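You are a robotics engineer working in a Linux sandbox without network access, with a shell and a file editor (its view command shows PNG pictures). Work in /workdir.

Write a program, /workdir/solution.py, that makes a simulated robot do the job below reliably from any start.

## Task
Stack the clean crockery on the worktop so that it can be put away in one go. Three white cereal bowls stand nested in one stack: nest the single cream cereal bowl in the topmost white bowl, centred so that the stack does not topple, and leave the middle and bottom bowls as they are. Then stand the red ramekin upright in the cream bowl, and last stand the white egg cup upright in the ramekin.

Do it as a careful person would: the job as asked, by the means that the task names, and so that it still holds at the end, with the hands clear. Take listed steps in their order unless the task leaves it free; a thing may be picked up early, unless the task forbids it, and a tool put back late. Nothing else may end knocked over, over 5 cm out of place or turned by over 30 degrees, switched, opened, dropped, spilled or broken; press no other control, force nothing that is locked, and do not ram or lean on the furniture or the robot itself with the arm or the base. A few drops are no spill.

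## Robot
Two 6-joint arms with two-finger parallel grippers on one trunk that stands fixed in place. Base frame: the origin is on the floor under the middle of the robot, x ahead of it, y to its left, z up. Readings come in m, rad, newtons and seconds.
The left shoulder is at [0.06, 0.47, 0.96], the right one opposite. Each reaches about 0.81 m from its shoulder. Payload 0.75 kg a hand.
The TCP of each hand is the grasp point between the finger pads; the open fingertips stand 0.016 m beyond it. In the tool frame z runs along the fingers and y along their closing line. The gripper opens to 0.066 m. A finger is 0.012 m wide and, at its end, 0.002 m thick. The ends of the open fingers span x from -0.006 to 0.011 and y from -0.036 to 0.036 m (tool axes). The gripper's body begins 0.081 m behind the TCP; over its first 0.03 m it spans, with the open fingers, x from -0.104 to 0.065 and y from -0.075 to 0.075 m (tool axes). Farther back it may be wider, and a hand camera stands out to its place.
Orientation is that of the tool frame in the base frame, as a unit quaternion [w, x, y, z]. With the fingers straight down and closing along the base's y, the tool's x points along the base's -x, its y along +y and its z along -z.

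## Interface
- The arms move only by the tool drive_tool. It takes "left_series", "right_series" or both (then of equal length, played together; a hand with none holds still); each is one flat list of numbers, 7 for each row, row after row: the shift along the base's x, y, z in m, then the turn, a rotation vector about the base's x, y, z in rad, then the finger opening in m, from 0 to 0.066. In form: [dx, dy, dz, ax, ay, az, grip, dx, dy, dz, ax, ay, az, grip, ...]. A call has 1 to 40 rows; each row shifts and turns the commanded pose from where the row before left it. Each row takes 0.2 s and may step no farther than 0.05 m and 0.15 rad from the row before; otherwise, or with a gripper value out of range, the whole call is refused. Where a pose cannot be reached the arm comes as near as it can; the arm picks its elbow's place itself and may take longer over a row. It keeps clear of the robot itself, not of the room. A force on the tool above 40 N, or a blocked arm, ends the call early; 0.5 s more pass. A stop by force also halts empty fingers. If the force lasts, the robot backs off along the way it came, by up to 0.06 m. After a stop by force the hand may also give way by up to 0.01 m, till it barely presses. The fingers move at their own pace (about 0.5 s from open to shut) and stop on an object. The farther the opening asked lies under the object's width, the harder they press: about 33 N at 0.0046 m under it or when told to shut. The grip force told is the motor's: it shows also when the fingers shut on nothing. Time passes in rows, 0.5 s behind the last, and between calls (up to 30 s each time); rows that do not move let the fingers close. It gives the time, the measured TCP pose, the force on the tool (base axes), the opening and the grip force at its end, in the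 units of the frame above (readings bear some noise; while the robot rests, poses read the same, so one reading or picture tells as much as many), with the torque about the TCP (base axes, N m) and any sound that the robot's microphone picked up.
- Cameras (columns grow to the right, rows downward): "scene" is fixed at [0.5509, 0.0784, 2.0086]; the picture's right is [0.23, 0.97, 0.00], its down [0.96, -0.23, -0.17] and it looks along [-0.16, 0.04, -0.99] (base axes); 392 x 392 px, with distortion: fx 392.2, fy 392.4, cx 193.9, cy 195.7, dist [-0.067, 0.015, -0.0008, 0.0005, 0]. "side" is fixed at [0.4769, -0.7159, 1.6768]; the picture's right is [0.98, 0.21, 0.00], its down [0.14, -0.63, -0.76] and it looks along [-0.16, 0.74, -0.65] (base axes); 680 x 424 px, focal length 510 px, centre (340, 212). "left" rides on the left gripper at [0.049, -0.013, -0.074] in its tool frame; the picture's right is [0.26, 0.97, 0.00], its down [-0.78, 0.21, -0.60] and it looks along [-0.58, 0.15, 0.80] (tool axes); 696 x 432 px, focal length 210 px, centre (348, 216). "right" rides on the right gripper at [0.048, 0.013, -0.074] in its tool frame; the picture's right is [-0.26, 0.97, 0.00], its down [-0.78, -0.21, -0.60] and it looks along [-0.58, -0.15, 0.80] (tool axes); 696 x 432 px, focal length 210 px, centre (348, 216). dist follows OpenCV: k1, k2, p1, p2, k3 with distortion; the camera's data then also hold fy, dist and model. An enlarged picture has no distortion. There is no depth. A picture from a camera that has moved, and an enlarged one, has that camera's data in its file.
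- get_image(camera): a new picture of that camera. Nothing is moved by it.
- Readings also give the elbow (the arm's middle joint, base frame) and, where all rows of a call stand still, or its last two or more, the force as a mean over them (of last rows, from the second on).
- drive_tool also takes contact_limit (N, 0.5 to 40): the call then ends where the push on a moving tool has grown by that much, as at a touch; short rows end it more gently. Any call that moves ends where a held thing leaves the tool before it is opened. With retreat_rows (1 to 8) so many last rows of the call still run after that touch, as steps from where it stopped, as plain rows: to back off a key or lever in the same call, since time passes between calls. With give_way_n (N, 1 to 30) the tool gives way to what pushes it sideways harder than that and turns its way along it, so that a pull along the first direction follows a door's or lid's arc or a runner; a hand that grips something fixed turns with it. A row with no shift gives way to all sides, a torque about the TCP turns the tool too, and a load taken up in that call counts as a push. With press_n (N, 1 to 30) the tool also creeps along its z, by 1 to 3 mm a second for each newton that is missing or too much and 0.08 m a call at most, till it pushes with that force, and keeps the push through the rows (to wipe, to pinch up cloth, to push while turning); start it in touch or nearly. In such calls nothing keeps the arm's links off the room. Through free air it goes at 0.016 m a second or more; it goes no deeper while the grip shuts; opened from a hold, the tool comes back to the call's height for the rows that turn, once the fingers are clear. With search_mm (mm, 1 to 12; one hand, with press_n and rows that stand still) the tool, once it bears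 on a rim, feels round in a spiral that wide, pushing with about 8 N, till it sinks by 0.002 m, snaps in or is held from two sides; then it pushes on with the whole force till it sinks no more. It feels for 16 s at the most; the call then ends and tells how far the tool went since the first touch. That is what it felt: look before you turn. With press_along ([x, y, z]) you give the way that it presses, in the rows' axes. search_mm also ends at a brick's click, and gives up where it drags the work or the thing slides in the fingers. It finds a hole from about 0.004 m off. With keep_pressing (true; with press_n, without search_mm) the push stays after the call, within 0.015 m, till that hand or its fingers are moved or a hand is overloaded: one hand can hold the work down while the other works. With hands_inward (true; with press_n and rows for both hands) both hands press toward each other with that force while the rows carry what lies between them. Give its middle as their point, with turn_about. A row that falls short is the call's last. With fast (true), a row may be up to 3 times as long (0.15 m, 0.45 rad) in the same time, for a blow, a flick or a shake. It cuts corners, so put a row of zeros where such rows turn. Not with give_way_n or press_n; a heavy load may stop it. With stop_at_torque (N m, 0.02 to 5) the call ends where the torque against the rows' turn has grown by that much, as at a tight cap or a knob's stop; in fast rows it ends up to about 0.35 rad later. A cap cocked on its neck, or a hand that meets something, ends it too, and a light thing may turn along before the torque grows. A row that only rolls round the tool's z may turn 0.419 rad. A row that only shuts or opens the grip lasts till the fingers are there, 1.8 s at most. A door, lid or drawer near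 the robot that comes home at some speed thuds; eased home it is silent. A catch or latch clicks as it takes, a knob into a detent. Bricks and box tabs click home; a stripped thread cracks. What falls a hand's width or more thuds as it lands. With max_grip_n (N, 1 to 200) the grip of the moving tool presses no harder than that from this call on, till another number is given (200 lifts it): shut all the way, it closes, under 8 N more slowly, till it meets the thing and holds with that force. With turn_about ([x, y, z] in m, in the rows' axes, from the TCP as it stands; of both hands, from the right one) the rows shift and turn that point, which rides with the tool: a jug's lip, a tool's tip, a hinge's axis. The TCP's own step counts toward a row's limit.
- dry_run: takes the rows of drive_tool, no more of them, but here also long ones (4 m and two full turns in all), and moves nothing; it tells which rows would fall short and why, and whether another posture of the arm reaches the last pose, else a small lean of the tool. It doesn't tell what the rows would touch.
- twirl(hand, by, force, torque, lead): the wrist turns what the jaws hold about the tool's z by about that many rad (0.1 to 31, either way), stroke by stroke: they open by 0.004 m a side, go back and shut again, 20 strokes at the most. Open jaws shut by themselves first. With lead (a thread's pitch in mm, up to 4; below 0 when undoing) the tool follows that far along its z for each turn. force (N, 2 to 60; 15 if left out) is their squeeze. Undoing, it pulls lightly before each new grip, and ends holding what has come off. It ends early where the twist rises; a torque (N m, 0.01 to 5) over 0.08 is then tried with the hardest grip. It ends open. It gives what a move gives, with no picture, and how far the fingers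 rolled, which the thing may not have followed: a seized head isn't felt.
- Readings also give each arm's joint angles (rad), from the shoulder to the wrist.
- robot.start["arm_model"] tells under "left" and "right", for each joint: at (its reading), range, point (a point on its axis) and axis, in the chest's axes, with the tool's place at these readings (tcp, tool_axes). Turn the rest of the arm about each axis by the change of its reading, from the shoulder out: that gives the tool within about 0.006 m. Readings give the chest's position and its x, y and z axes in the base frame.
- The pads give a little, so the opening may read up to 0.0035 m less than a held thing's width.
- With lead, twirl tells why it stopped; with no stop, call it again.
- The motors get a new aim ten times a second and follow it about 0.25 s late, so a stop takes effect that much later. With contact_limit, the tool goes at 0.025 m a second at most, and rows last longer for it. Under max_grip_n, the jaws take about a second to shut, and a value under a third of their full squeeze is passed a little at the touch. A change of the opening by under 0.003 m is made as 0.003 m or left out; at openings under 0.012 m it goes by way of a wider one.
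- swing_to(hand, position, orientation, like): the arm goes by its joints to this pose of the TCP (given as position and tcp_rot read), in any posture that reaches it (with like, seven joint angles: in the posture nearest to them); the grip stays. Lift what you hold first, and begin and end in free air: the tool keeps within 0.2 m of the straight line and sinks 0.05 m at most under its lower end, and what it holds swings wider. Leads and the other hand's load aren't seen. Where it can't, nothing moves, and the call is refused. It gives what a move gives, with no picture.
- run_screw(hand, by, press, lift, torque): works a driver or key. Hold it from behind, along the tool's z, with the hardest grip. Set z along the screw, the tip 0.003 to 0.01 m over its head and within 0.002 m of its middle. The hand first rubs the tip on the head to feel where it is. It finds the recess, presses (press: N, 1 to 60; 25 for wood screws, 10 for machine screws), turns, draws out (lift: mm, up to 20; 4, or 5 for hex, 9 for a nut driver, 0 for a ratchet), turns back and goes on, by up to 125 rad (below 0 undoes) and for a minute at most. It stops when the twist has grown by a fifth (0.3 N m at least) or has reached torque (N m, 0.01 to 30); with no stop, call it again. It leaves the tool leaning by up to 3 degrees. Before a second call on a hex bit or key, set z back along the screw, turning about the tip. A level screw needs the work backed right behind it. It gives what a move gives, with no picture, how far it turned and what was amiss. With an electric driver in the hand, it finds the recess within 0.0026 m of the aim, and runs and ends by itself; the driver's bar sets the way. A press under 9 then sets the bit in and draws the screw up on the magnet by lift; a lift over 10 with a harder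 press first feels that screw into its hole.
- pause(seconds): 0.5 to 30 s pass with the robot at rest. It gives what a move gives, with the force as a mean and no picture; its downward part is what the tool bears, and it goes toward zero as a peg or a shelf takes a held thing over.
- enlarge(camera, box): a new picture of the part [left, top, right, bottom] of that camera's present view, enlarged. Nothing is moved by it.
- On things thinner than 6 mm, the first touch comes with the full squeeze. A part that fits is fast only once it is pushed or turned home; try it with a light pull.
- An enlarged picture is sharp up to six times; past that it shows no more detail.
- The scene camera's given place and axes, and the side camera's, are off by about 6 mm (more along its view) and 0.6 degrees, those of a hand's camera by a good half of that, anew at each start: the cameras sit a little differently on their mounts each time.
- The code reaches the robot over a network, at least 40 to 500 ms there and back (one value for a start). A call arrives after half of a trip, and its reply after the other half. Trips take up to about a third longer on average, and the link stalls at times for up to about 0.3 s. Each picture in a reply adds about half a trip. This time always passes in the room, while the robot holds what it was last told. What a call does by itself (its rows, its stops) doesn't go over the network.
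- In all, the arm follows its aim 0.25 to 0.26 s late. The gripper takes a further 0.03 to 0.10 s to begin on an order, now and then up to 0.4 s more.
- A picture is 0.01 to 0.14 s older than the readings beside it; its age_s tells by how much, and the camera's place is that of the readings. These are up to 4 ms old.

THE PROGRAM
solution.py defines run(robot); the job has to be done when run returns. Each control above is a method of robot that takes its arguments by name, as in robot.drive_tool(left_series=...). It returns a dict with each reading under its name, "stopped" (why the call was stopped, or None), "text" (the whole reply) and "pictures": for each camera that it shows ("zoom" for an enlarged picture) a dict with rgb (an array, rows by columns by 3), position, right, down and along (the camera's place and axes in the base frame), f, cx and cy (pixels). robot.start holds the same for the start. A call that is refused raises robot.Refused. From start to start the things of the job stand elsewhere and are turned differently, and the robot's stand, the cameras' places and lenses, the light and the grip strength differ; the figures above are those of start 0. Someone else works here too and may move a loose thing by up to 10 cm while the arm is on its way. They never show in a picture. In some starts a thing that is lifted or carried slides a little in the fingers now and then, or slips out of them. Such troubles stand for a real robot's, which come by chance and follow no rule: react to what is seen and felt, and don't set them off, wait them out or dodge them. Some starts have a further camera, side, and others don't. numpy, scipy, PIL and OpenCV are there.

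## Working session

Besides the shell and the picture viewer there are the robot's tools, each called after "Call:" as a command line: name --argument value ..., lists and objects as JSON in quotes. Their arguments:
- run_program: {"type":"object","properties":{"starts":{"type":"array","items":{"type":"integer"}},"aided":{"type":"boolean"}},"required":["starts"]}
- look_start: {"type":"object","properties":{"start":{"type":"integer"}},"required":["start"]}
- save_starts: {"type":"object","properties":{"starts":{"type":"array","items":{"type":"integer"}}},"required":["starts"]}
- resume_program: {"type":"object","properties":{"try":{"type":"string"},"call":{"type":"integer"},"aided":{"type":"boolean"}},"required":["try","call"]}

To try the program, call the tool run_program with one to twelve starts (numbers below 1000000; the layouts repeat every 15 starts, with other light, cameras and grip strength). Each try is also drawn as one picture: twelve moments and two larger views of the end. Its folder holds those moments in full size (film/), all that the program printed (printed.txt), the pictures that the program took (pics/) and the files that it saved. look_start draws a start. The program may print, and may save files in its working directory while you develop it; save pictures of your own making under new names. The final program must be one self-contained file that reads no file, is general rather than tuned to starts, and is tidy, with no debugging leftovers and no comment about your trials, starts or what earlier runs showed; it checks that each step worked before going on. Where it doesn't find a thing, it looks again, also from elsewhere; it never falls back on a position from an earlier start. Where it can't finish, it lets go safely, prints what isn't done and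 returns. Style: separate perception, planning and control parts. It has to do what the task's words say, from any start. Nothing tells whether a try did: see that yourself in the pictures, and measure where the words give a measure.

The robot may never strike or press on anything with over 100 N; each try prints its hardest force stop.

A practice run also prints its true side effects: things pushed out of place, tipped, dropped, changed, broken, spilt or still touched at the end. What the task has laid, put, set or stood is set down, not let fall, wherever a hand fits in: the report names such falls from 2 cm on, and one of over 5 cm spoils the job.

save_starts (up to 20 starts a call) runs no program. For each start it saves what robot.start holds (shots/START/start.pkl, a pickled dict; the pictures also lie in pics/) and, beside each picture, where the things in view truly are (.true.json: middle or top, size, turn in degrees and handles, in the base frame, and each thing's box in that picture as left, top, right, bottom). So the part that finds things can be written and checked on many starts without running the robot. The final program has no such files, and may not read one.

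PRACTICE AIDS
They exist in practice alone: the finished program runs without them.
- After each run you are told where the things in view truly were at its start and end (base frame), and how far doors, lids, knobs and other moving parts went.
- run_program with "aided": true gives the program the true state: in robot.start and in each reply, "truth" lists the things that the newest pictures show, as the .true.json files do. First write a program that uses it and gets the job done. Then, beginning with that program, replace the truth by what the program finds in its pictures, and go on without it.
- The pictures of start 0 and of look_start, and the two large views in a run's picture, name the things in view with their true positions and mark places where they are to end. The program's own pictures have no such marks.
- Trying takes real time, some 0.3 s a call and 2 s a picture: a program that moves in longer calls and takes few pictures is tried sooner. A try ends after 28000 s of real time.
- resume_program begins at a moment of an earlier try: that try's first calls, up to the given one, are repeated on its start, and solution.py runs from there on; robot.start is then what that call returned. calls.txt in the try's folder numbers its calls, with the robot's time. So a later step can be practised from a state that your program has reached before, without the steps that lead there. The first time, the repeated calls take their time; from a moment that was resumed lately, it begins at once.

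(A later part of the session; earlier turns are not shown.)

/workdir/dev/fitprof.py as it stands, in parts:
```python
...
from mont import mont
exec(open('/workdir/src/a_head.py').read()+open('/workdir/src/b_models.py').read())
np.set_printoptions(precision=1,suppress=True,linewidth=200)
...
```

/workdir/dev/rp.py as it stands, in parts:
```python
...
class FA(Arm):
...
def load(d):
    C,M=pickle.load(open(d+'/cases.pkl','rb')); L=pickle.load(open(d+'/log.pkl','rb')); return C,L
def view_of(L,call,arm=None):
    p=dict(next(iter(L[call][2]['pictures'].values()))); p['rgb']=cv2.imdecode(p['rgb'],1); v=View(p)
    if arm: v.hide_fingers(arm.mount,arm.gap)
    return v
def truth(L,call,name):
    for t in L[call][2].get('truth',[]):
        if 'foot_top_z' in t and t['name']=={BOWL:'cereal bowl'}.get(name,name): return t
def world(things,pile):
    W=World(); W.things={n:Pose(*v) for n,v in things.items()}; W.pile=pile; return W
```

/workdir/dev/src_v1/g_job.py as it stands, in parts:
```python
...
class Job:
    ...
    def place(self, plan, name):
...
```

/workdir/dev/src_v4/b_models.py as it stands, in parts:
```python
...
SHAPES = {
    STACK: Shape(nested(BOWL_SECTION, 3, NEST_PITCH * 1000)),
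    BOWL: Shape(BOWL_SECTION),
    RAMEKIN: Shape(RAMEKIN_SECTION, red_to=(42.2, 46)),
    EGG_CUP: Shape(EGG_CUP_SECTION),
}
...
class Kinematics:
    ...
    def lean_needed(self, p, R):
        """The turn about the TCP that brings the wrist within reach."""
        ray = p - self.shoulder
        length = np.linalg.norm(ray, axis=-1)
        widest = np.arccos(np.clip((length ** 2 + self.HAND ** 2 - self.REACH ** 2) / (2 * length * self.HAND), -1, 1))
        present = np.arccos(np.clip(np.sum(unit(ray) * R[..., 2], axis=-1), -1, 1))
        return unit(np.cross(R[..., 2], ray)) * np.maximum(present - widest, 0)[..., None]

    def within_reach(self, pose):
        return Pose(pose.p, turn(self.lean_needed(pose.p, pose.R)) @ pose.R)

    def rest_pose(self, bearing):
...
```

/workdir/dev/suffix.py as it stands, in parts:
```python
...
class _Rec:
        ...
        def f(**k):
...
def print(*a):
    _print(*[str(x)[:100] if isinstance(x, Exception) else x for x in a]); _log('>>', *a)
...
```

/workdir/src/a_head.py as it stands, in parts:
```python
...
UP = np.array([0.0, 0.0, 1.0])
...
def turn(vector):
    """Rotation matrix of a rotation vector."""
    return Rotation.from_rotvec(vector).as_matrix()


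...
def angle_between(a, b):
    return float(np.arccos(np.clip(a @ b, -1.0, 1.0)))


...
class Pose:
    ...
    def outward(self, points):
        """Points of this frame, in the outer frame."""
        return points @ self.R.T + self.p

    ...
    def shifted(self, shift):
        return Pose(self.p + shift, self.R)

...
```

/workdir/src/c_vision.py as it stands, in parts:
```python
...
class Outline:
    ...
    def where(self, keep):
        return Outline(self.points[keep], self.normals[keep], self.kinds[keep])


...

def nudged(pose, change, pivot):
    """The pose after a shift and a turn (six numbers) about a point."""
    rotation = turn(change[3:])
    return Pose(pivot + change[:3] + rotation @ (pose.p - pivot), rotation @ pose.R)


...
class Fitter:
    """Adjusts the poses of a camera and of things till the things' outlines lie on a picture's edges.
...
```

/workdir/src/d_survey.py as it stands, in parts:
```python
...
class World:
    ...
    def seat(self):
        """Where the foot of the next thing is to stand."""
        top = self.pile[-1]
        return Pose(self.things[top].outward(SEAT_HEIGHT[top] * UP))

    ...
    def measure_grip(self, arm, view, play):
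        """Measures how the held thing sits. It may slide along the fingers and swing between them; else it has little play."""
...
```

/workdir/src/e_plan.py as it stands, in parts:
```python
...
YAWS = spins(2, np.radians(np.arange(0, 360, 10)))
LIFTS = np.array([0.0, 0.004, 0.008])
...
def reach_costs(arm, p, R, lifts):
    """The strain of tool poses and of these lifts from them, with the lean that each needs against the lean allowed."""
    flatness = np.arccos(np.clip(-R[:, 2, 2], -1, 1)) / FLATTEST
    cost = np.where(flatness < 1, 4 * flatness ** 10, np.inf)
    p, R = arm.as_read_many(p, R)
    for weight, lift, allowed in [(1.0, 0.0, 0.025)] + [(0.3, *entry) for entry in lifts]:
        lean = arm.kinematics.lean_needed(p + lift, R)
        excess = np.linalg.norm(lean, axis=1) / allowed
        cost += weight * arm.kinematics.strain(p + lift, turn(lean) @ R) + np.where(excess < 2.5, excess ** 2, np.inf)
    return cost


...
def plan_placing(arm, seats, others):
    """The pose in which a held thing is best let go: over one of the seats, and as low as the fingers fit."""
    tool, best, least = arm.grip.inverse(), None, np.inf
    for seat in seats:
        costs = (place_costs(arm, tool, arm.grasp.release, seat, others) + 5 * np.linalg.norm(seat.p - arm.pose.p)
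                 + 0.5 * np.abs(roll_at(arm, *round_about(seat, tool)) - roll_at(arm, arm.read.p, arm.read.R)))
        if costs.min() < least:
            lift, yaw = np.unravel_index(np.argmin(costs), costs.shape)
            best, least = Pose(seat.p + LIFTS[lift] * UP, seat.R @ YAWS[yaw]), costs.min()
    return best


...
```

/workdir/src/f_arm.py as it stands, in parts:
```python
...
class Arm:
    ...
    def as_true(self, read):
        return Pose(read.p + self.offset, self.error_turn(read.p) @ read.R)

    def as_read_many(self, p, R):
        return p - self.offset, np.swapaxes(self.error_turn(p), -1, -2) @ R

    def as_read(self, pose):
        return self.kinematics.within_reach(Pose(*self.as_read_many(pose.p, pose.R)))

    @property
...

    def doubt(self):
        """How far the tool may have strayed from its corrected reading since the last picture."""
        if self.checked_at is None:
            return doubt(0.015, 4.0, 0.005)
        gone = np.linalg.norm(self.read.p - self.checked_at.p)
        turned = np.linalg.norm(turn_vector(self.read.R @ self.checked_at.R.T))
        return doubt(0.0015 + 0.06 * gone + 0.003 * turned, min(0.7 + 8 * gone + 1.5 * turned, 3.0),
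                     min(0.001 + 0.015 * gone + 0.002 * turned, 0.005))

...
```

```bash
cd /workdir; ls runs | tail -14; cat dev/rp.py dev/t24.py; cat dev/suffix.py | head -120
```

```text
017_start5
017_start6
018_start56
018_start57
018_start60
018_start61
018_start62
018_start64
018_start65
018_start66
018_start67
018_start68
018_start69
018_start71
from lib import *
class FA(Arm):
    def __init__(s,st):
        s.kinematics=Kinematics(st['side'])
        for k,v in st.items(): setattr(s,k,Pose(*v) if isinstance(v,tuple) else v)
def load(d):
    C,M=pickle.load(open(d+'/cases.pkl','rb')); L=pickle.load(open(d+'/log.pkl','rb')); return C,L
def view_of(L,call,arm=None):
    p=dict(next(iter(L[call][2]['pictures'].values()))); p['rgb']=cv2.imdecode(p['rgb'],1); v=View(p)
    if arm: v.hide_fingers(arm.mount,arm.gap)
    return v
def truth(L,call,name):
    for t in L[call][2].get('truth',[]):
        if 'foot_top_z' in t and t['name']=={BOWL:'cereal bowl'}.get(name,name): return t
def world(things,pile):
    W=World(); W.things={n:Pose(*v) for n,v in things.items()}; W.pile=pile; return W
from rp import *
C,L=load('/workdir/runs/014_start12')
for kind,i,call,st,things,pile,a in C:
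    if kind=='locate' and i in (41,42,47,48):
        arm=FA(st); v=view_of(L,call); v.hide_fingers(arm.mount,arm.gap); W=world(things,pile)
        F=W.fitter(arm,v,{CAMERA:np.maximum(arm.doubt(),doubt(a[1]/3,0,0))}); f=F.fit(F.beliefs,a[0],(8,6,4,3)); print(i,'%.2f'%f.quality,(f.poses[CAMERA].p-F.beliefs[CAMERA].p)*1e3)


# ======== development logging
import pickle as _pickle, time as _time, traceback as _tb
np.set_printoptions(precision=1, suppress=True, linewidth=220)
_D = dict(n=0, ims=[], truth=[], t=0.0, fits=[], log=[], cases=[], moves=[])
def _log(*a): _D['log'].append(' '.join(str(x) for x in a))
class _Rec:
    def __init__(s, robot): s.r = robot; s.log = [('start', {}, dict(robot.start))]; s.start = robot.start; s.Refused = robot.Refused
    def __getattr__(s, n):
        def f(**k):
            r = getattr(s.r, n)(**k); q = dict(r)
            if q.get('pictures'):
                q['pictures'] = {c: {**p, 'rgb': cv2.imencode('.png', np.asarray(p['rgb']))[1]} for c, p in q['pictures'].items()}
                _D['truth'] = r.get('truth', []); _D['n'] += 1
            _D['t'] = r.get('time', _D['t']); _D['call'] = len(s.log)
            s.log.append((n, k, q))
            if n == 'drive_tool':
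                h = 'left' if 'left_series' in k else 'right'; rows = np.reshape(k[h + '_series'], (-1, 7))
                _log(f"   #{len(s.log)-1} t{_D['t']:.0f} {h[0]} rows {len(rows)} d", rows[:, :3].sum(0) * 1e3, np.degrees(rows[:, 3:6].sum(0)), 'g%.0f' % (rows[-1, 6] * 1e3), '->', np.array(r[h + '_position']) * 1e3,
                     'gap %.1f f %.0f' % (r[h + '_finger_gap'] * 1e3, r[h + '_finger_force']), 'F', np.round(r[h + '_ft_force']), r['stopped'] or '', [x + ':' + str(r[x]) for x in r if 'reach' in x or 'sound' in x or 'heard' in x] or '')
            return r
        return f
def _truth(name):
    for t in _D['truth']:
        if 'foot_top_z' in t and t['name'] == {BOWL: 'cereal bowl'}.get(name, name): return t
def _tr(name):
    t = _truth(name)
    return '' if not t else f"TRUE {np.array(t['centre'])*1e3} tilt {t['tilt']}"
def _draw(F, fit, names, text):
    v = np.clip(F.view.rgb[:, :, ::-1], 0, 255).astype(np.uint8).copy()
    cs, _ = cv2.findContours(F.view.hidden, cv2.RETR_LIST, cv2.CHAIN_APPROX_NONE); cv2.drawContours(v, cs, -1, (255, 128, 0), 1)
    for n in names:
        o = F.outline(fit.poses, n, 6.0); u = F.view.pixels(F.in_camera(fit.poses, n).outward(o.points)); k = F.view.shows(u)
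        for p, kk in zip(u[k], o.kinds[k]): cv2.circle(v, tuple((p * 16).astype(int)), 16, [(0, 255, 0), (255, 255, 0), (255, 0, 255), (0, 128, 255)][kk], -1, cv2.LINE_AA, 4)
    cv2.putText(v, text, (5, 425), 0, 0.6, (0, 255, 255), 2)
    return v
def _patch(cls, name):
    def deco(f):
        old = getattr(cls, name)
        setattr(cls, name, lambda *a, **k: f(old, *a, **k))
    return deco
@_patch(Fitter, 'judge')
def _(old, s, poses, names):
    fit = old(s, poses, names); _D['fits'].append((s, fit, list(names))); return fit
def _save(tag, names):
    c = [x for x in _D['fits'] if list(x[2]) == list(names)]
    if c:
        b = max(c, key=lambda x: x[1].quality)
        s = ' '.join(f'{n[:5]} {b[1].support[n]:.2f}/{b[1].seen[n]:.0f}' for n in b[2])
        cv2.imwrite(f"f{_D['n']:03d}_{tag}.jpg", _draw(*b, f"{_D['n']} {tag} {s}"), [1, 88])
        return s + f" fits {len(_D['fits'])}"
def _case(kind, s, arm, a):
    st = {k: ((v.p, v.R) if isinstance(v, Pose) else v) for k, v in vars(arm).items() if k in ('side', 'read', 'gap', 'mount', 'offset', 'twist', 'checked_at', 'held', 'grip', 'way_out')}
    _D['cases'].append((kind, _D['n'], _D['call'], st, {n: (p.p, p.R) for n, p in s.things.items()}, list(s.pile), [list(x) if isinstance(x, list) else x for x in a]))
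@_patch(Arm, 'follow')
def _(old, s, path, pace):
    K = s.kinematics; a = K.angles_at(path[0]); b = K.angles_at(path[-1]); s0 = s.last_sense
    old(s, path, pace)
    _D['moves'].append((s.side, s.held, a, b, K.angles_at(s.read), s0, s.last_sense, K.angles_at(s.command), path[-1].p - path[0].p, s.read.p - path[-1].p))
    _D['log'][-1] = _D['log'][-1].split(' d ')[0] + f" want {(path[-1].p - path[0].p) * 1e3} miss {(s.read.p - path[-1].p) * 1e3} " + _D['log'][-1].split('->')[1]
@_patch(World, 'locate')
def _(old, s, arm, view, names, span):
    _case('locate', s, arm, (names, span))
    _D['fits'] = []; was = arm.offset; ok = old(s, arm, view, names, span)
    _log(f"P{_D['n']} locate", ok, _save('loc', names), 'offset', arm.offset * 1e3, 'change', (arm.offset - was) * 1e3, 'twist', np.degrees(turn_vector(arm.twist)), '' if ok else _tr(names[-1]))
    return ok
@_patch(World, 'measure')
def _(old, s, arm, view, name, span):
    _case('measure', s, arm, (name, span))
    _D['fits'] = []; ok = old(s, arm, view, name, span); p = s.things[name]
    _log(f"P{_D['n']} measure", ok, _save('meas', [name]), 'centre', p.outward(SHAPES[name].height / 2 * UP) * 1e3, 'tilt %.1f' % np.degrees(p.tilt), f"off seat {(p.p - s.seat().p) * 1e3}", _tr(name))
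    return ok
@_patch(World, 'measure_grip')
def _(old, s, arm, view, play):
    _case('grip', s, arm, (play,))
    _D['fits'] = []; name = arm.held; was = arm.grip; ok = old(s, arm, view, play); p = s.things[name]
    c = change_between(arm.grip, was, was.inward(FINGER_TIP)); x = f"slid {c[:3] * 1e3} {np.degrees(c[3:])} depth {(SHAPES[name].height - arm.grip.inward(FINGER_TIP)[2]) * 1e3:.1f}"
    if np.linalg.norm(c[:3]) > 0.004 or np.linalg.norm(c[3:]) > 0.1: _print(f"t{_D['t']:.0f} {x}")
    _log(f"P{_D['n']} grip", ok, _save('meas', [name]), 'centre', p.outward(SHAPES[name].height / 2 * UP) * 1e3, 'tilt %.1f' % np.degrees(p.tilt), x, _tr(name))
    return ok
@_patch(World, 'survey')
def _(old, s, view, names, close=False):
    _D['cases'].append(('survey', _D['n'], _D['call'], (view.pose.p, view.pose.R, view.hidden.copy()), {n: (p.p, p.R) for n, p in s.things.items()}, list(s.pile), [list(names), close]))
    r = old(s, view, names, close)
    _log(f"P{_D['n']} survey missing", r, {n[:5]: (s.things[n].outward(SHAPES[n].height / 2 * UP) * 1e3).round()[:2].tolist() + [round(np.degrees(s.things[n].tilt))] for n in names if n not in r}, [_tr(n) for n in names if n != STACK])

    return r
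@_patch(World, 'track_pile')
def _(old, s, view):
    was = s.things[STACK].p; old(s, view)
    if np.any(was != s.things[STACK].p): print('pile moved', (s.things[STACK].p - was) * 1e3)
@_patch(Job, 'pick')
def _(old, s, plan, name, *a, **k):
    g = plan.grasp
    print(f"t{_D['t']:.0f} PICK {name} {plan.arm.side} cost {plan.cost:.1f} depth {(SHAPES[name].height - g.tool.outward(FINGER_TIP)[2]) * 1e3:.0f} skew {np.degrees(np.arcsin(-g.tool.R[:, 0] @ g.way)):.0f}" + (' RELAY' if on_worktop(plan.seat) else ''))
    return old(s, plan, name, *a, **k)
_run, _print = run, print
def print(*a):
    _print(*[str(x)[:100] if isinstance(x, Exception) else x for x in a]); _log('>>', *a)
def run(robot):
    rec = _Rec(robot); t0 = _time.process_time()
    try:
        _run(rec)
    except Exception:
        print(_tb.format_exc())
    print(f"end t{_D['t']:.0f} calls {len(rec.log)} pictures {_D['n']} cpu {_time.process_time() - t0:.0f}")
    _pickle.dump((_D['cases'], _D['moves']), open('cases.pkl', 'wb')); _pickle.dump(rec.log, open('log.pkl', 'wb')); open('dev.txt', 'w').write('\n'.join(_D['log']) + '\n')
```

```bash
cd /workdir; d=$(ls -d runs/018*71); ls $d; grep -v "^ *drive" $d/dev.txt | cut -c1-200 | sed -n 1,140p
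```

```text
calls.txt
cases.pkl
dev.txt
f002_loc.jpg
f003_loc.jpg
f004_loc.jpg
f005_meas.jpg
f006_meas.jpg
f007_meas.jpg
f008_loc.jpg
f008_meas.jpg
f009_loc.jpg
f009_meas.jpg
f010_loc.jpg
f010_meas.jpg
f011_loc.jpg
f011_meas.jpg
f012_loc.jpg
f012_meas.jpg
f013_loc.jpg
f013_meas.jpg
f015_loc.jpg
f016_loc.jpg
f017_loc.jpg
f018_meas.jpg
f019_meas.jpg
f020_meas.jpg
f021_loc.jpg
f021_meas.jpg
f022_meas.jpg
f023_meas.jpg
f024_meas.jpg
f025_loc.jpg
f027_loc.jpg
f028_loc.jpg
f029_loc.jpg
f030_meas.jpg
f031_meas.jpg
f032_meas.jpg
f033_loc.jpg
f033_meas.jpg
f034_meas.jpg
f035_meas.jpg
f036_meas.jpg
f037_loc.jpg
f039_loc.jpg
f040_loc.jpg
f041_loc.jpg
f042_meas.jpg
f043_meas.jpg
f044_meas.jpg
f045_loc.jpg
f045_meas.jpg
f046_loc.jpg
f046_meas.jpg
f047_loc.jpg
f047_meas.jpg
f048_loc.jpg
f048_meas.jpg
f049_loc.jpg
f049_meas.jpg
f050_loc.jpg
f050_meas.jpg
f051_loc.jpg
f051_meas.jpg
f052_loc.jpg
f052_meas.jpg
f053_loc.jpg
f053_meas.jpg
f055_loc.jpg
f056_loc.jpg
f057_loc.jpg
f058_meas.jpg
f059_meas.jpg
f060_meas.jpg
f061_loc.jpg
f061_meas.jpg
f062_loc.jpg
f062_meas.jpg
f063_loc.jpg
f063_meas.jpg
f064_loc.jpg
f064_meas.jpg
f065_loc.jpg
f065_meas.jpg
f066_loc.jpg
f066_meas.jpg
f067_loc.jpg
f067_meas.jpg
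film
film.png
log.pkl
pics
printed.txt
solution.py
   #1 t3 l rows 7 want [-13.6  70.   10.8] miss [ 0.3  0.7 -3.2]  [ 286.8  540.8 1166.2] gap 66.0 f 0 F [10.  2.  8.]  
   #2 t5 r rows 7 want [-14.1 -70.5  11.2] miss [-0.2  0.5 -0.3]  [ 286.3 -539.6 1169.1] gap 66.0 f 0 F [ 9. -1. 10.]  
P1 survey missing [] {'white': [534.0, -32.0, 0], 'cream': [600.0, 223.0, 0], 'ramek': [431.0, -174.0, 0], 'egg c': [564.0, -256.0, 0]} ['TRUE [594. 227. 944.] tilt 0', 'TRUE [ 427. -175.  933.] tilt 
   #4 t20 l rows 31 want [ 277.7 -242.8 -111.6] miss [-0.3 -3.6 -2.6]  [ 564.2  294.4 1052. ] gap 34.0 f 0 F [20. -9.  4.]  
P2 locate True cream 1.00/127 fits 1 offset [ 6.7 -2.1 -5.5] change [ 6.7 -2.1 -5.5] twist [0.  1.3 0.5] 
>> t20 PICK cream bowl left cost 5.4 depth 18 skew -30
   #6 t23 l rows 6 want [ -7.1   6.3 -37.1] miss [-2.4  0.6 -0.8]  [ 555.4  300.7 1014.4] gap 34.0 f 0 F [18. -7.  1.]  
   #7 t24 l rows 3 want [ 2.4 -0.6  0.8] miss [0.5 0.2 4. ]  [ 558.3  300.3 1019.2] gap 34.0 f 0 F [-13.   4.  -4.]  
   #8 t26 l rows 3 want [-0.5 -0.2 -4. ] miss [0.2 1.8 3.6]  [ 558.   301.9 1018.8] gap 34.0 f 0 F [-8.  4.  1.]  
   #9 t27 l rows 3 want [-0.2 -1.8 -3.6] miss [-0.2 -0.7  0.6]  [ 557.6  299.4 1015.8] gap 34.0 f 0 F [-7.  3.  1.]  
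P3 locate True cream 0.98/151 fits 1 offset [ 6.8 -2.6 -5.2] change [ 0.1 -0.4  0.3] twist [0.2 1.1 0.5] 
   #11 t30 l rows 10 want [  2.9  -7.9 -39.6] miss [-2.3  1.5 -2. ]  [558.9 292.6 974.2] gap 34.0 f 0 F [ 2. -1.  6.]  
   #12 t32 l rows 3 want [ 2.3 -1.5  2. ] miss [-0.9  0.4 -0.5]  [560.3 291.5 975.7] gap 34.0 f 0 F [-14.   8.  -3.]  
P4 locate True cream 0.97/164 fits 1 offset [ 7.1 -2.3 -4.6] change [0.3 0.3 0.6] twist [0.4 0.9 0.5] 
   #14 t34 l rows 3 d [0. 0. 0.] [0. 0. 0.] g0 -> [561.5 290.5 977.5] gap 4.1 f 33 F [-12.   6.  -0.]  
P5 grip True cream 0.98/136 fits 1 centre [599.8 224.4 944.5] tilt 0.7 slid [-0.4 -2.1 -0.1] [0.6 0.1 1.1] depth 17.0 TRUE [594. 228. 944.] tilt 1
   #16 t37 l rows 10 want [ 0.  0. 40.] miss [ -0.5  -0.4 -17.4]  [ 561.4  289.5 1000.4] gap 4.1 f 33 F [  3.  -1. -12.]  
   #17 t39 l rows 7 want [ 0.5  0.4 17.4] miss [-0.3  0.4  1.4]  [ 561.6  290.3 1019.2] gap 4.1 f 33 F [ 9. -5. -7.]  
P6 grip True cream 0.97/123 fits 1 centre [597.3 226.6 977.7] tilt 7.8 slid [-0.5 -0.6 -0.4] [1.6 0.4 2.1] depth 16.9 TRUE [591. 230. 977.] tilt 8
   #19 t42 l rows 8 want [-21.9 -77.6  -2.9] miss [-0.1  2.5  0.4]  [ 540.2  214.4 1016.7] gap 4.1 f 33 F [ 5. -2.  1.]  
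P7 grip True cream 0.99/119 fits 1 centre [567.8 143.1 984.4] tilt 0.3 slid [-0.1 -0.   0.1] [ 0.2 -0.   0.2] depth 16.7 TRUE [561. 146. 984.] tilt 0
   #21 t47 l rows 18 want [ -20.4 -172.9  118. ] miss [-0.7  2.2  9.8]  [ 519.9   43.1 1144.8] gap 3.7 f 33 F [-20.  20. -16.]  
   #22 t49 l rows 4 want [ 0.7 -2.2 -9.8] miss [ 0.1  0.5 -1. ]  [ 520.7   41.4 1134. ] gap 3.7 f 33 F [ 4. -2.  4.]  
P8 grip True cream 0.95/114 fits 1 centre [ 536.4  -34.9 1107.2] tilt 7.5 slid [-0.6  0.   0.6] [-0.4  1.1  0.2] depth 16.0 TRUE [ 531.  -31. 1107.] tilt 8
P8 locate True white 0.91/79 fits 1 offset [ 6.1  0.  -5.1] change [-1.   2.3 -0.5] twist [-0.1  1.1  0.5] 
   #24 t52 l rows 10 want [  0.9  -1.8 -40. ] miss [-2.9 -0.4 -3.3]  [ 519.2   38.5 1091. ] gap 3.7 f 33 F [-22.  22. -16.]  
P9 grip True cream 0.98/107 fits 1 centre [ 532.6  -34.  1058.2] tilt 1.3 slid [-0.1  0.   0.2] [-0.   0.3  0. ] depth 15.8 TRUE [ 528.  -32. 1058.] tilt 2
P9 locate True white 0.91/92 fits 1 offset [ 6.1 -0.1 -5.2] change [-0.  -0.2 -0.1] twist [-0.1  1.2  0.5] 
   #26 t55 l rows 8 want [  2.3   1.5 -21.2] miss [ 1.6 -0.8 -2.8]  [ 523.7   38.4 1067.2] gap 3.7 f 33 F [ 20. -22.   6.]  
P10 grip True cream 0.99/102 fits 1 centre [ 537.   -33.8 1033. ] tilt 0.6 slid [-0.  -0.   0.1] [0.  0.1 0. ] depth 15.7 TRUE [ 532.  -32. 1033.] tilt 1
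P10 locate True white 0.95/91 fits 1 offset [ 5.9  0.  -4.9] change [-0.3  0.2  0.3] twist [0.1 1.2 0.5] 
   #28 t58 l rows 4 want [ -1.9   1.4 -10. ] miss [-0.6  0.5 -5. ]  [ 521.8   39.5 1052.5] gap 3.7 f 33 F [ 24. -26.   6.]  
P11 grip True cream 0.98/100 fits 1 centre [ 534.   -32.5 1018.4] tilt 0.4 slid [-0.  -0.1  0.1] [ 0.1 -0.   0. ] depth 15.6 TRUE [ 530.  -31. 1018.] tilt 0
P11 locate True white 0.99/102 fits 1 offset [ 6.1  0.1 -4.6] change [0.2 0.  0.3] twist [0.  1.1 0.5] 
   #30 t60 l rows 3 d [0. 0. 0.] [0. 0. 0.] g14 -> [ 521.1   40.2 1058.8] gap 13.8 f 0 F [ 1. -2. -8.]  
   #31 t63 l rows 10 want [ 1.5 15.6 36.8] miss [ 1.3 -0.9  3.4]  [ 523.9   54.9 1099. ] gap 13.8 f 0 F [ 0. -1. -7.]  
P12 locate True white 0.91/78 fits 1 offset [ 5.9 -0.3 -4.6] change [-0.2 -0.4  0. ] twist [0.  1.2 0.5] 
P12 measure True cream 0.99/86 fits 1 centre [ 534.6  -32.6 1018.2] tilt 0.3 off seat [ 0.1 -0.2  0.7] TRUE [ 530.  -30. 1018.] tilt 0
   #33 t66 l rows 7 want [ 0.  0. 45.] miss [ 0.3  0.5 -1.9]  [ 524.6   54.7 1142.6] gap 13.8 f 0 F [ 2. -3. -6.]  
P13 locate True white 0.89/56 fits 1 offset [ 5.7 -0.1 -4.6] change [-0.1  0.2 -0. ] twist [0.  1.3 0.4] 
P13 measure True cream 0.98/67 fits 1 centre [ 534.4  -32.5 1018.7] tilt 0.0 off seat [ 0.  -0.2  1.3] TRUE [ 530.  -30. 1018.] tilt 0
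   #35 t74 l rows 31 want [-238.6  486.1   26.1] miss [-3.1  1.7 -7.6]  [ 283.4  541.8 1161.8] gap 13.8 f 0 F [ -8.  -4. -11.]  
   #36 t75 l rows 4 want [ 3.1 -1.7  7.6] miss [-0.7  0.3  0.2]  [ 285.8  540.4 1169.6] gap 13.8 f 0 F [ -7.  -3. -11.]  
P14 survey missing [] {'ramek': [431.0, -175.0, 0], 'egg c': [564.0, -256.0, 0]} ['TRUE [ 427. -175.  933.] tilt 0', 'TRUE [ 559. -254.  941.] tilt 0']
   #38 t92 r rows 19 want [ 109.5  392.9 -130.9] miss [-1.9 -2.5 -1.9]  [ 393.9 -149.2 1036.3] gap 34.0 f 0 F [1. 1. 7.]  
P15 locate True ramek 0.81/196 fits 5 offset [ 4.9  5.8 -3.3] change [ 4.9  5.8 -3.3] twist [-2.3 -0.1  0.4] 
>> t92 PICK ramekin right cost 11.5 depth 18 skew 30
   #40 t96 r rows 6 want [ -3.6  -3.2 -39.6] miss [1.1 1.1 1.1]  [ 392.  -151.4  997.6] gap 34.0 f 0 F [-0.  2.  8.]  
P16 locate True ramek 0.81/258 fits 1 offset [ 4.4  6.2 -2.9] change [-0.5  0.3  0.4] twist [-2.4 -0.1  0.4] 
   #42 t100 r rows 10 want [  1.3  -3.  -40.8] miss [-0.5 -0.1 -1. ]  [ 393.  -154.6  955.2] gap 34.0 f 0 F [2. 2. 7.]  
P17 locate True ramek 0.87/246 fits 1 offset [ 2.8  6.7 -2. ] change [-1.6  0.6  0.9] twist [-2.6 -0.4  0.4] 
   #44 t102 r rows 3 d [0. 0. 0.] [0. 0. 0.] g0 -> [ 393.4 -154.7  954.7] gap 5.8 f 34 F [4. 3. 9.]  
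P18 grip True ramek 0.88/205 fits 1 centre [ 428.4 -175.3  933.3] tilt 1.0 slid [ 1.1  1.7 -0.9] [ 1.5 -0.   0.4] depth 18.5 TRUE [ 424. -176.  934.] tilt 1
   #46 t105 r rows 10 want [ 0.  0. 40.] miss [-0.7 -0.6 -6.5]  [ 393.  -155.8  988. ] gap 5.8 f 33 F [  3.   2. -12.]  
P19 grip True ramek 0.89/206 fits 1 centre [ 427.4 -176.4  966.5] tilt 0.5 slid [ 0.   0.2 -0.2] [-2.  -0.2  1.3] depth 18.6 TRUE [ 424. -178.  967.] tilt 1
   #48 t109 r rows 14 want [90.7 14.   6.6] miss [-2.1  2.2  6.3]  [ 482.  -139.7 1001. ] gap 5.3 f 33 F [-13. -15.  -7.]  
P20 grip True ramek 0.90/210 fits 1 centre [ 485.9 -174.1  977.3] tilt 3.6 slid [0.4 0.  0.7] [-1.  -2.7  0.6] depth 17.8 TRUE [ 485. -175.  981.] tilt 4
   #50 t115 r rows 24 want [ 10.4 115.  133.7] miss [ 1.1 -1.   0.9]  [ 493.6  -25.8 1135.9] gap 5.3 f 33 F [-5. -3.  0.]  
P21 grip True ramek 0.82/208 fits 1 centre [ 538.9  -31.  1117.6] tilt 15.1 slid [-0.1  0.1 -0.2] [ 0.1 -0.2 -0. ] depth 18.0 TRUE [ 535.  -32. 1116.] tilt 15
P21 locate True white 0.00/0 cream 1.00/72 fits 1 offset [ 2.   2.9 -3.5] change [-0.7 -3.8 -1.5] twist [-2.5 -0.9  0.3] 
>> Setback: the ramekin can't be set down as it is held
P22 grip True ramek 0.84/208 fits 1 centre [ 538.4  -34.7 1115.9] tilt 15.6 slid [-0.   0.  -0.1] [-0. -0.  0.] depth 18.0 TRUE [ 535.  -32. 1116.] tilt 15
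   #53 t122 r rows 18 want [ -86.5 -122.  -148.4] miss [-1.5 -0.6  0.9]  [ 406.5 -148.3  987.8] gap 4.8 f 33 F [1. 1. 5.]  
P23 grip True ramek 0.90/204 fits 1 centre [ 444.7 -166.5  961.6] tilt 1.5 slid [0.5 0.1 0.6] [-0.8 -0.7  0.6] depth 17.3 TRUE [ 442. -165.  962.] tilt 1
   #55 t124 r rows 7 want [  0.9   1.4 -17.6] miss [-1.1  1.1 -1.1]  [ 406.9 -146.1  968.6] gap 4.8 f 33 F [2. 1. 4.]  
P24 grip True ramek 0.90/204 fits 1 centre [ 445.3 -165.2  943.6] tilt 0.2 slid [-0.   0.  -0.1] [-0.1 -0.1  0.1] depth 17.4 TRUE [ 442. -163.  944.] tilt 1
   #57 t127 r rows 7 want [  0.6  -0.5 -14.8] miss [-0.1  1.   3.6]  [ 407.9 -146.2  957.2] gap 4.8 f 33 F [ 2.  2. 11.]  
   #58 t129 r rows 3 d [0. 0. 0.] [0. 0. 0.] g14 -> [ 407.7 -146.3  957.3] gap 13.8 f 0 F [-4. -2. -4.]  
   #59 t132 r rows 10 want [-2.1  3.9 39.8] miss [ 2.   0.  -5.2]  [ 407.6 -142.4  991.9] gap 13.8 f 0 F [  1.  -1. -10.]  
P25 locate True ramek 0.85/263 fits 1 offset [ 2.9  2.2 -4. ] change [ 0.8 -0.7 -0.5] twist [-2.7  0.1  0.3] 
   #61 t138 r rows 21 want [-121.2 -397.4  177.5] miss [ 0.2 -0.8  1.7]  [ 286.7 -540.9 1171.1] gap 13.8 f 0 F [ -6.   4. -11.]  
P26 survey missing [] {'ramek': [446.0, -162.0, 0], 'egg c': [564.0, -256.0, 0]} ['TRUE [ 443. -163.  933.] tilt 0', 'TRUE [ 559. -254.  941.] tilt 0']
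   #63 t155 r rows 18 want [ 126.8  410.2 -128.9] miss [-2.  -0.1  2.6]  [ 411.5 -130.8 1044.8] gap 33.8 f 0 F [2. 2. 8.]  
P27 locate True ramek 0.81/182 fits 1 offset [ 4.2  6.2 -2.8] change [1.3 4.  1.1] twist [-2.2 -0.4  0.4] 
>> t155 PICK ramekin right cost 11.7 depth 18 skew 30
   #65 t158 r rows 7 want [  0.1  -3.7 -48.7] miss [ 0.3 -2.6 -0.3]  [ 412.5 -137.3  995.8] gap 33.8 f 0 F [ 1. -0.  6.]  
   #66 t159 r rows 3 want [-0.3  2.6  0.3] miss [-0.9  0.3 -1.3]  [ 411.3 -134.4  994.8] gap 33.8 f 0 F [-10. -11.  -4.]  
P28 locate True ramek 0.83/248 fits 1 offset [ 3.7  6.9 -2. ] change [-0.6  0.7  0.8] twist [-2.2 -0.5  0.4] 
   #68 t163 r rows 10 want [  2.7  -2.9 -39.3] miss [-0.7  2.2  0.7]  [ 413.7 -135.2  956.1] gap 33.8 f 0 F [1. 1. 7.]  
   #69 t164 r rows 3 want [ 0.7 -2.2 -0.7] miss [ 0.6 -0.5 -1.3]  [ 415.  -137.9  954.1] gap 33.8 f 0 F [2. 3. 8.]  
P29 locate True ramek 0.87/234 fits 1 offset [ 2.6  7.5 -0.8] change [-1.1  0.6  1.2] twist [-2.5 -0.6  0.3] 
   #71 t166 r rows 3 d [0. 0. 0.] [0. 0. 0.] g0 -> [ 415.2 -138.1  953.5] gap 4.9 f 34 F [1. 3. 8.]  
P30 grip True ramek 0.85/206 fits 1 centre [ 444.6 -162.8  935.2] tilt 3.4 slid [ 0.8  0.5 -0.7] [ 3.3 -0.5 -1. ] depth 18.6 TRUE [ 441. -163.  935.] tilt 4
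   #73 t170 r rows 10 want [ 0.  0. 40.] miss [-0.4 -0.7 -7.4]  [ 414.8 -138.9  986.1] gap 4.9 f 33 F [ -0.   2. -11.]  
P31 grip True ramek 0.86/204 fits 1 centre [ 444.4 -163.9  968.1] tilt 3.6 slid [-0.   0.1 -0.1] [-1.6 -0.1  1. ] depth 18.8 TRUE [ 442. -165.  968.] tilt 4
   #75 t173 r rows 12 want [57.   7.   7.4] miss [-3.5  0.3  8.2]  [ 468.9 -131.7 1001.7] gap 4.9 f 33 F [-14. -13.  -8.]  
   #76 t175 r rows 4 want [ 3.5 -0.3 -8.2] miss [ 1.6 -0.4 -0.8]  [ 474.  -132.4  992.7] gap 4.9 f 34 F [-12. -13.  -5.]  
P32 grip True ramek 0.87/203 fits 1 centre [ 476.4 -165.6  972.1] tilt 0.2 slid [ 0. -0.  0.] [ 0.1 -0.  -0.1] depth 18.7 TRUE [ 475. -167.  974.] tilt 1
   #78 t181 r rows 23 want [ 22.6 112.6 140.3] miss [ 1.1 -0.6  3.7]  [ 497.7  -20.4 1136.5] gap 4.4 f 33 F [-4. -3.  0.]  
P33 grip True ramek 0.82/202 fits 1 centre [ 539.3  -29.2 1116.8] tilt 18.2 slid [-0.2  0.2  0.2] [-0.6 -3.9  0.1] depth 18.6 TRUE [ 536.  -31. 1114.] tilt 18
P33 locate True white 0.00/0 cream 1.00/73 fits 1 offset [ 2.3  3.3 -2.9] change [-0.3 -4.2 -2. ] twist [-2.4 -0.9  0.3] 
>> Setback: the ramekin can't be set down as it is held
P34 grip True ramek 0.87/203 fits 1 centre [ 539.1  -33.2 1114.6] tilt 18.5 slid [-0.1 -0.  -0.1] [-0.3 -0.1  0.1] depth 18.7 TRUE [ 536.  -31. 1114.] tilt 18
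   #81 t187 r rows 18 want [ -85.7 -107.3 -149.4] miss [-1.9  0.9  0.8]  [ 410.9 -126.5  986.6] gap 4.3 f 33 F [1. 2. 5.]  
P35 grip True ramek 0.87/204 fits 1 centre [ 444.5 -149.4  962.9] tilt 1.8 slid [-0.2  0.1  0.1] [-0.4 -2.   0.1] depth 18.7 TRUE [ 442. -148.  963.] tilt 1
   #83 t190 r rows 7 want [  1.8  -0.5 -18.4] miss [-0.4 -1.4  0.1]  [ 412.6 -128.5  968. ] gap 4.3 f 33 F [1. 1. 6.]  
P36 grip True ramek 0.92/205 fits 1 centre [ 445.7 -152.3  944.9] tilt 0.1 slid [-0.1  0.   0. ] [-0.2 -0.   0.1] depth 18.7 TRUE [ 444. -151.  945.] tilt 1
   #85 t192 r rows 7 want [  0.2   1.6 -15.9] miss [ 0.7 -0.1  4. ]  [ 413.6 -127.3  955.9] gap 4.3 f 33 F [ 4.  1. 12.]  
   #86 t195 r rows 3 d [0. 0. 0.] [0. 0. 0.] g14 -> [ 413.6 -127.3  956. ] gap 14.3 f 0 F [-4. -4. -3.]  
   #87 t198 r rows 10 want [ 1.5  4.1 39.8] miss [ 0.7  1.6 -6.9]  [ 415.8 -121.6  988.9] gap 14.3 f 0 F [-0. -1. -8.]  
P37 locate True ramek 0.84/254 fits 1 offset [ 1.8  3.5 -3.6] change [-0.4  0.2 -0.7] twist [-2.6 -0.2  0.3] 
   #89 t203 r rows 21 want [-129.4 -418.3  180.7] miss [ 0.9 -0.5  4.2]  [ 287.4 -540.6 1173.6] gap 14.3 f 0 F [-3.  2. -4.]  
P38 survey missing [] {'ramek': [445.0, -151.0, 0], 'egg c': [564.0, -256.0, 0]} ['TRUE [ 445. -149.  933.] tilt 0', 'TRUE [ 559. -254.  941.] tilt 0']
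   #91 t221 r rows 22 want [ 111.2  393.  -131.8] miss [-4.8 -1.   1.4]  [ 393.8 -148.6 1043.2] gap 34.2 f 0 F [0. 1. 7.]  
P39 locate True ramek 0.91/202 fits 1 offset [-1.5  2.5 -6.2] change [-3.4 -1.1 -2.6] twist [-2.9  0.4  0.3] 
>> t221 PICK ramekin right cost 13.1 depth 18 skew 30
   #93 t224 r rows 7 want [  7.3   2.4 -43.4] miss [-1.1 -0.  -1.6]  [ 400.9 -146.5  997.8] gap 34.2 f 0 F [1. 2. 7.]  
P40 locate True ramek 0.91/238 fits 1 offset [-2.1  2.9 -6.5] change [-0.5  0.5 -0.3] twist [-3.   0.6  0.3] 
   #95 t228 r rows 10 want [  3.7  -0.7 -37.7] miss [0.1 1.1 0.6]  [ 405.2 -146.3  960.4] gap 34.2 f 0 F [2. 1. 7.]  
P41 locate True ramek 0.86/242 fits 1 offset [-3.   3.  -5.6] change [-0.9  0.1  0.9] twist [-2.9  0.4  0.3] 
   #97 t230 r rows 3 d [0. 0. 0.] [0. 0. 0.] g0 -> [ 405.1 -146.2  960. ] gap 5.3 f 33 F [2. 1. 8.]  
P42 grip True ramek 0.87/200 fits 1 centre [ 443.6 -150.3  934. ] tilt 1.5 slid [-0.1  1.2 -0.2] [ 1.5  0.1 -0.7] depth 17.0 TRUE [ 443. -149.  934.] tilt 2
   #99 t233 r rows 10 want [ 0.  0. 40.] miss [-0.1 -0.2 -8.5]  [ 405.5 -146.7  991.4] gap 5.3 f 33 F [  1.   1. -12.]  
P43 grip True ramek 0.87/194 fits 1 centre [ 443.8 -150.9  965.3] tilt 1.4 slid [-0.   0.1 -0.1] [-1.7 -0.   1. ] depth 17.0 TRUE [ 445. -150.  965.] tilt 2
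   #101 t238 r rows 18 want [93.6  2.7  8.6] miss [-3.   0.7  8.6]  [ 496.7 -143.4 1008.5] gap 5.3 f 33 F [-12. -12.  -4.]  
   #102 t239 r rows 4 want [ 3.  -0.7 -8.6] miss [0.3 0.8 0.4]  [ 500.  -143.3 1000.3] gap 5.3 f 33 F [-15. -14.  -8.]  
P44 grip True ramek 0.89/196 fits 1 centre [ 504.8 -181.   973.4] tilt 0.1 slid [ 0.1 -0.1  0. ] [-0.1  0.   0.1] depth 17.0 TRUE [ 509. -177.  980.] tilt 1
   #104 t245 r rows 22 want [ -1.7 121.7 138.9] miss [ 1.1 -1.  -0.1]  [ 499.8  -22.8 1139.1] gap 5.3 f 33 F [-19. -16. -12.]  
P45 grip True ramek 0.82/196 fits 1 centre [ 538.8  -31.4 1116. ] tilt 14.4 slid [-0.  0. -0.] [-0.  -0.1 -0. ] depth 17.0 TRUE [ 540.  -28. 1118.] tilt 15
P45 locate True white 0.00/0 cream 1.00/62 fits 1 offset [ 1.9  4.7 -3.8] change [4.9 1.7 1.8] twist [-2.7 -0.4  0.3] 
   #106 t248 r rows 6 want [-6.5 -0.5 -8.6] miss [0.8 0.5 0.4]  [ 494.6  -23.  1130.6] gap 5.3 f 33 F [-19. -17. -14.]  
P46 grip True ramek 0.80/206 fits 1 centre [ 537.8  -30.4 1108.7] tilt 12.5 slid [-0.   0.   0.1] [-0.  0. -0.] depth 17.0 TRUE [ 535.  -30. 1109.] tilt 12
P46 locate True white 0.00/0 cream 1.00/71 fits 1 offset [ 2.3  3.9 -3.8] change [ 0.4 -0.8 -0. ] twist [-2.7 -0.5  0.3] 
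   #108 t252 r rows 10 want [ -1.5   0.4 -38.9] miss [-1.1 -0.7 -2.8]  [ 492.3  -23.5 1088.6] gap 5.3 f 34 F [-23. -21. -15.]  
P47 grip True ramek 0.89/198 fits 1 centre [ 535.   -32.3 1064.9] tilt 6.3 slid [-0.  -0.1  0. ] [ 0.1 -0.1 -0.1] depth 16.9 TRUE [ 531.  -31. 1064.] tilt 6
P47 locate True white 0.89/14 cream 0.94/86 fits 1 offset [ 3.3  2.9 -3.5] change [ 1.  -1.   0.3] twist [-2.5 -0.5  0.3] 
   #110 t255 r rows 7 want [ -0.3   1.7 -19.2] miss [-0.4  0.2  7.6]  [ 492.   -21.6 1076.8] gap 5.3 f 33 F [-1. -2.  2.]  
P48 grip True ramek 0.85/202 fits 1 centre [ 535.5  -31.5 1052.8] tilt 4.6 slid [ 0.1 -0.   0.1] [ 0.1  0.2 -0. ] depth 16.8 TRUE [ 531.  -30. 1052.] tilt 4
P48 locate True white 0.88/23 cream 0.89/70 fits 1 offset [ 3.4  2.6 -3.4] change [ 0.1 -0.3  0.1] twist [-2.5 -0.5  0.2] 
   #112 t259 r rows 6 want [ -0.2   0.1 -13.4] miss [-0.8 -0.  -3.7]  [ 491.4  -21.5 1059.4] gap 5.3 f 34 F [4. 4. 6.]  
P49 grip True ramek 0.81/202 fits 1 centre [ 534.5  -32.3 1034.7] tilt 2.4 slid [ 0.  -0.   0.1] [-0.1  0.2  0.1] depth 16.7 TRUE [ 530.  -30. 1034.] tilt 2
P49 locate True white 0.78/42 cream 0.80/107 fits 1 offset [ 3.3  2.1 -3.2] change [-0.1 -0.4  0.2] twist [-2.4 -0.4  0.2] 
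   #114 t261 r rows 3 want [ 0.5  0.5 -5.2] miss [-0.1  0.2  1.2]  [ 492.2  -20.9 1055.1] gap 5.3 f 33 F [-24. -20. -14.]  
P50 grip True ramek 0.72/198 fits 6 centre [ 535.2  -32.3 1030.5] tilt 1.7 slid [-0.1 -0.  -0.1] [-0.1 -0.1  0. ] depth 16.8 TRUE [ 531.  -29. 1030.] tilt 1
P50 locate True white 0.80/44 cream 0.80/102 fits 1 offset [ 3.4  2.1 -3.1] change [ 0.1 -0.1  0.1] twist [-2.5 -0.4  0.2] 
   #116 t266 r rows 3 want [-0.6  0.1 -2.9] miss [ 0.5 -0.2 -5.3]  [ 492.7  -21.2 1046.6] gap 5.3 f 33 F [-13. -13.  -9.]  
P51 grip True ramek 0.71/156 fits 6 centre [ 535.5  -32.5 1023.7] tilt 2.0 slid [-0.4  0.1 -0.4] [ 1.1 -0.1 -0.8] depth 17.3 TRUE [ 531.  -30. 1022.] tilt 3
P51 locate True white 0.84/56 cream 0.72/86 fits 9 offset [ 3.5  1.4 -3.5] change [ 0.1 -0.7 -0.4] twist [-2.5 -0.4  0.2] 
   #118 t274 r rows 3 d [0. 0. 0.] [0. 0. 0.] g14 -> [ 493.5  -20.7 1045.6] gap 13.9 f 0 F [19. 14. 11.]  
   #119 t277 r rows 10 want [-1.9 -0.5 40. ] miss [0.  0.5 5.8]  [ 491.6  -20.7 1091.4] gap 14.3 f 0 F [-3. -3. -9.]  
```

```bash
cd /workdir; cp -r src dev/src_v5; cat > /tmp/e1.py <<'E'
def sub(f,a,b):
    s=open(f).read(); assert s.count(a)==1,(f,a,s.count(a)); open(f,'w').write(s.replace(a,b))
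sub('src/b_models.py','''    def within_reach(self, pose):
        return Pose(pose.p, turn(self.lean_needed(pose.p, pose.R)) @ pose.R)
''','''    def within_reach(self, pose, lever=np.zeros(3)):
        """The pose, leaning about a point of the tool as far as the arm needs to reach it."""
        for _ in range(8):
            pose = nudged(pose, np.r_[0, 0, 0, 0.6 * self.lean_needed(pose.p, pose.R)], pose.outward(lever))
        return pose
''')
s=open('src/c_vision.py').read()
i=s.index('def nudged'); j=s.index('def doubt')
blk=s[i:j]; open('src/c_vision.py','w').write(s[:i]+s[j:])
s=open('src/a_head.py').read(); open('src/a_head.py','w').write(s.rstrip('\n')+'\n\n\n'+blk)
sub('src/f_arm.py','''        return self.kinematics.within_reach(Pose(*self.as_read_many(pose.p, pose.R)))
''','''        """The reading at a pose. Where the arm is too short for that, the tool leans about the foot of what it holds."""
        return self.kinematics.within_reach(Pose(*self.as_read_many(pose.p, pose.R)), self.grip.p if self.held else np.zeros(3))
''')
sub('src/e_plan.py','np.where(excess < 2.5, excess ** 2, np.inf)','np.where(excess < 5, excess ** 2, np.inf)')
sub('src/e_plan.py','''            best, least = Pose(seat.p + LIFTS[lift] * UP, seat.R @ YAWS[yaw]), costs.min()
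    return best
''','''            place = Pose(seat.p, seat.R @ YAWS[yaw])
            lean = angle_between((arm.as_true(arm.as_read(place @ tool)) @ arm.grip).axis, place.axis)
            best, least = place.shifted((LIFTS[lift] + lean * SHAPES[arm.held].radius) * UP), costs.min()
    return best
''')
E
python3 /tmp/e1.py; tail -20 src/a_head.py; head -3 src/b_models.py; cat dev/lib.py; ./mk.sh
cat > dev/t30.py <<'E'
from rp import *
import sys
for d,ids in (('018_start68',(20,21,22)),('016_start12',(60,)),('017_start6',(9,))):
    C,L=load('/workdir/runs/'+d)
    for kind,i,call,st,things,pile,a in C:
        if kind=='grip' and i in ids:
            arm=FA(st); v=view_of(L,call,arm); W=world(things,pile); name=arm.held
            was=arm.pose@arm.grip
            fits=[]; old=Fitter.judge
            def j(s,p,n): f=old(s,p,n); fits.append(f); return f
            Fitter.judge=j
            ok=W.measure_grip(arm,v,a[0]); Fitter.judge=old
            b=max(fits,key=lambda f:f.quality); p=b.poses[name]; t=truth(L,call,name)
            print(d,i,name,a,ok,[round(f.quality,2) for f in fits],'was',was.outward(SHAPES[name].height/2*UP)*1e3,'is',p.outward(SHAPES[name].height/2*UP)*1e3,'%.1f'%np.degrees(p.tilt),t and (np.array(t['centre'])*1e3,t['tilt']), 'prev', [ (np.array(truth(L,c,name)['centre'])*1e3) for c in range(call-3,call) if truth(L,c,name)][:1])
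E
cd dev; python3 t30.py
```

```text
    @property
    def axis(self):
        return self.R[:, 2]

    @property
    def tilt(self):
        return angle_between(self.axis, UP)


def nudged(pose, change, pivot):
    """The pose after a shift and a turn (six numbers) about a point."""
    rotation = turn(change[3:])
    return Pose(pivot + change[:3] + rotation @ (pose.p - pivot), rotation @ pose.R)


def change_between(pose, start, lever):
    """The shift and turn about a point of the body (lever, in its frame) that lead from start to pose."""
    return np.r_[pose.outward(lever) - start.outward(lever), turn_vector(pose.R @ start.R.T)]


# ---------------------------------------------------------------- models

class Shape:
import sys,pickle,glob,time,json
sys.path.insert(0,'/workdir/dev')
from mont import mont
exec(''.join(open(f).read() for f in sorted(glob.glob('/workdir/src/*.py'))))
np.set_printoptions(precision=1,suppress=True,linewidth=200)
def read_pose(r,h):
    q=r[h+'_tcp_rot']; return Pose(np.array(r[h+'_position']), Rotation.from_quat([q[1],q[2],q[3],q[0]]).as_matrix())
def truth_poses(things):
    T={}
    for t in things:
        if t['name']=='cereal bowl' and 'top' in t: T[STACK]=Pose(np.array(t['top'][:2]+[0.91]))
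        elif 'foot_top_z' in t:
            n={'cereal bowl':BOWL}.get(t['name'],t['name'])
            if n in SHAPES and n not in T: T[n]=Pose(np.array(t['centre'][:2]+[t['foot_top_z'][0]]))
    return T
def draw(F,poses,names,s=1,text=''):
    v=np.clip(F.view.rgb[:,:,::-1],0,255).astype(np.uint8).copy()
    cs,_=cv2.findContours(F.view.hidden,cv2.RETR_LIST,cv2.CHAIN_APPROX_NONE); cv2.drawContours(v,cs,-1,(255,128,0),1)
    v=cv2.resize(v,None,fx=s,fy=s,interpolation=cv2.INTER_CUBIC)
    for n in names:
        o=F.outline(poses,n,6.0); u=F.view.pixels(F.in_camera(poses,n).outward(o.points)); k=F.view.shows(u)
        for p,kk in zip(u[k],o.kinds[k]): cv2.circle(v,tuple(((p+.5)*s*16-8).astype(int)),16,[(0,255,0),(255,255,0),(255,0,255),(0,128,255)][kk],-1,cv2.LINE_AA,4)
    cv2.putText(v,text,(5,20),0,0.6,(0,255,255),2)
    return v
018_start68 20 ramekin [4] False [0.33, 0.42, 0.36, 0.36, 0.29, 0.3] was [ 324.9 -201.8  932.8] is [ 322.4 -203.3  931.7] 1.2 (array([ 319., -200.,  935.]), 2) prev [array([ 323., -197.,  933.])]
018_start68 21 ramekin [4] False [0.33, 0.41, 0.36, 0.36, 0.28, 0.3] was [ 325.  -201.8  932.8] is [ 322.7 -203.3  931.4] 1.1 (array([ 319., -200.,  934.]), 2) prev [array([ 323., -197.,  933.])]
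018_start68 22 ramekin [1] False [0.17, 0.36, 0.36, 0.34, 0.2, 0.19] was [ 324.3 -202.9  960.3] is [ 323.8 -202.6  953.7] 3.2 (array([ 319., -201.,  962.]), 2) prev [array([ 319., -200.,  935.])]
016_start12 60 ramekin [4] False [0.06, 0.51, 0.53, 0.27, 0.51, 0.09] was [ 271.2 -197.6  932.5] is [ 267.  -197.4  924.9] 17.9 (array([ 260., -189.,  933.]), 10) prev [array([ 270., -192.,  934.])]
017_start6 9 ramekin [4] True [0.51, 0.45, 0.36, 0.32, 0.44, 0.42] was [ 372.8 -330.4  933.1] is [ 370.2 -330.9  933.7] 1.8 (array([ 383., -334.,  935.]), 2) prev [array([ 386., -334.,  933.])]
```

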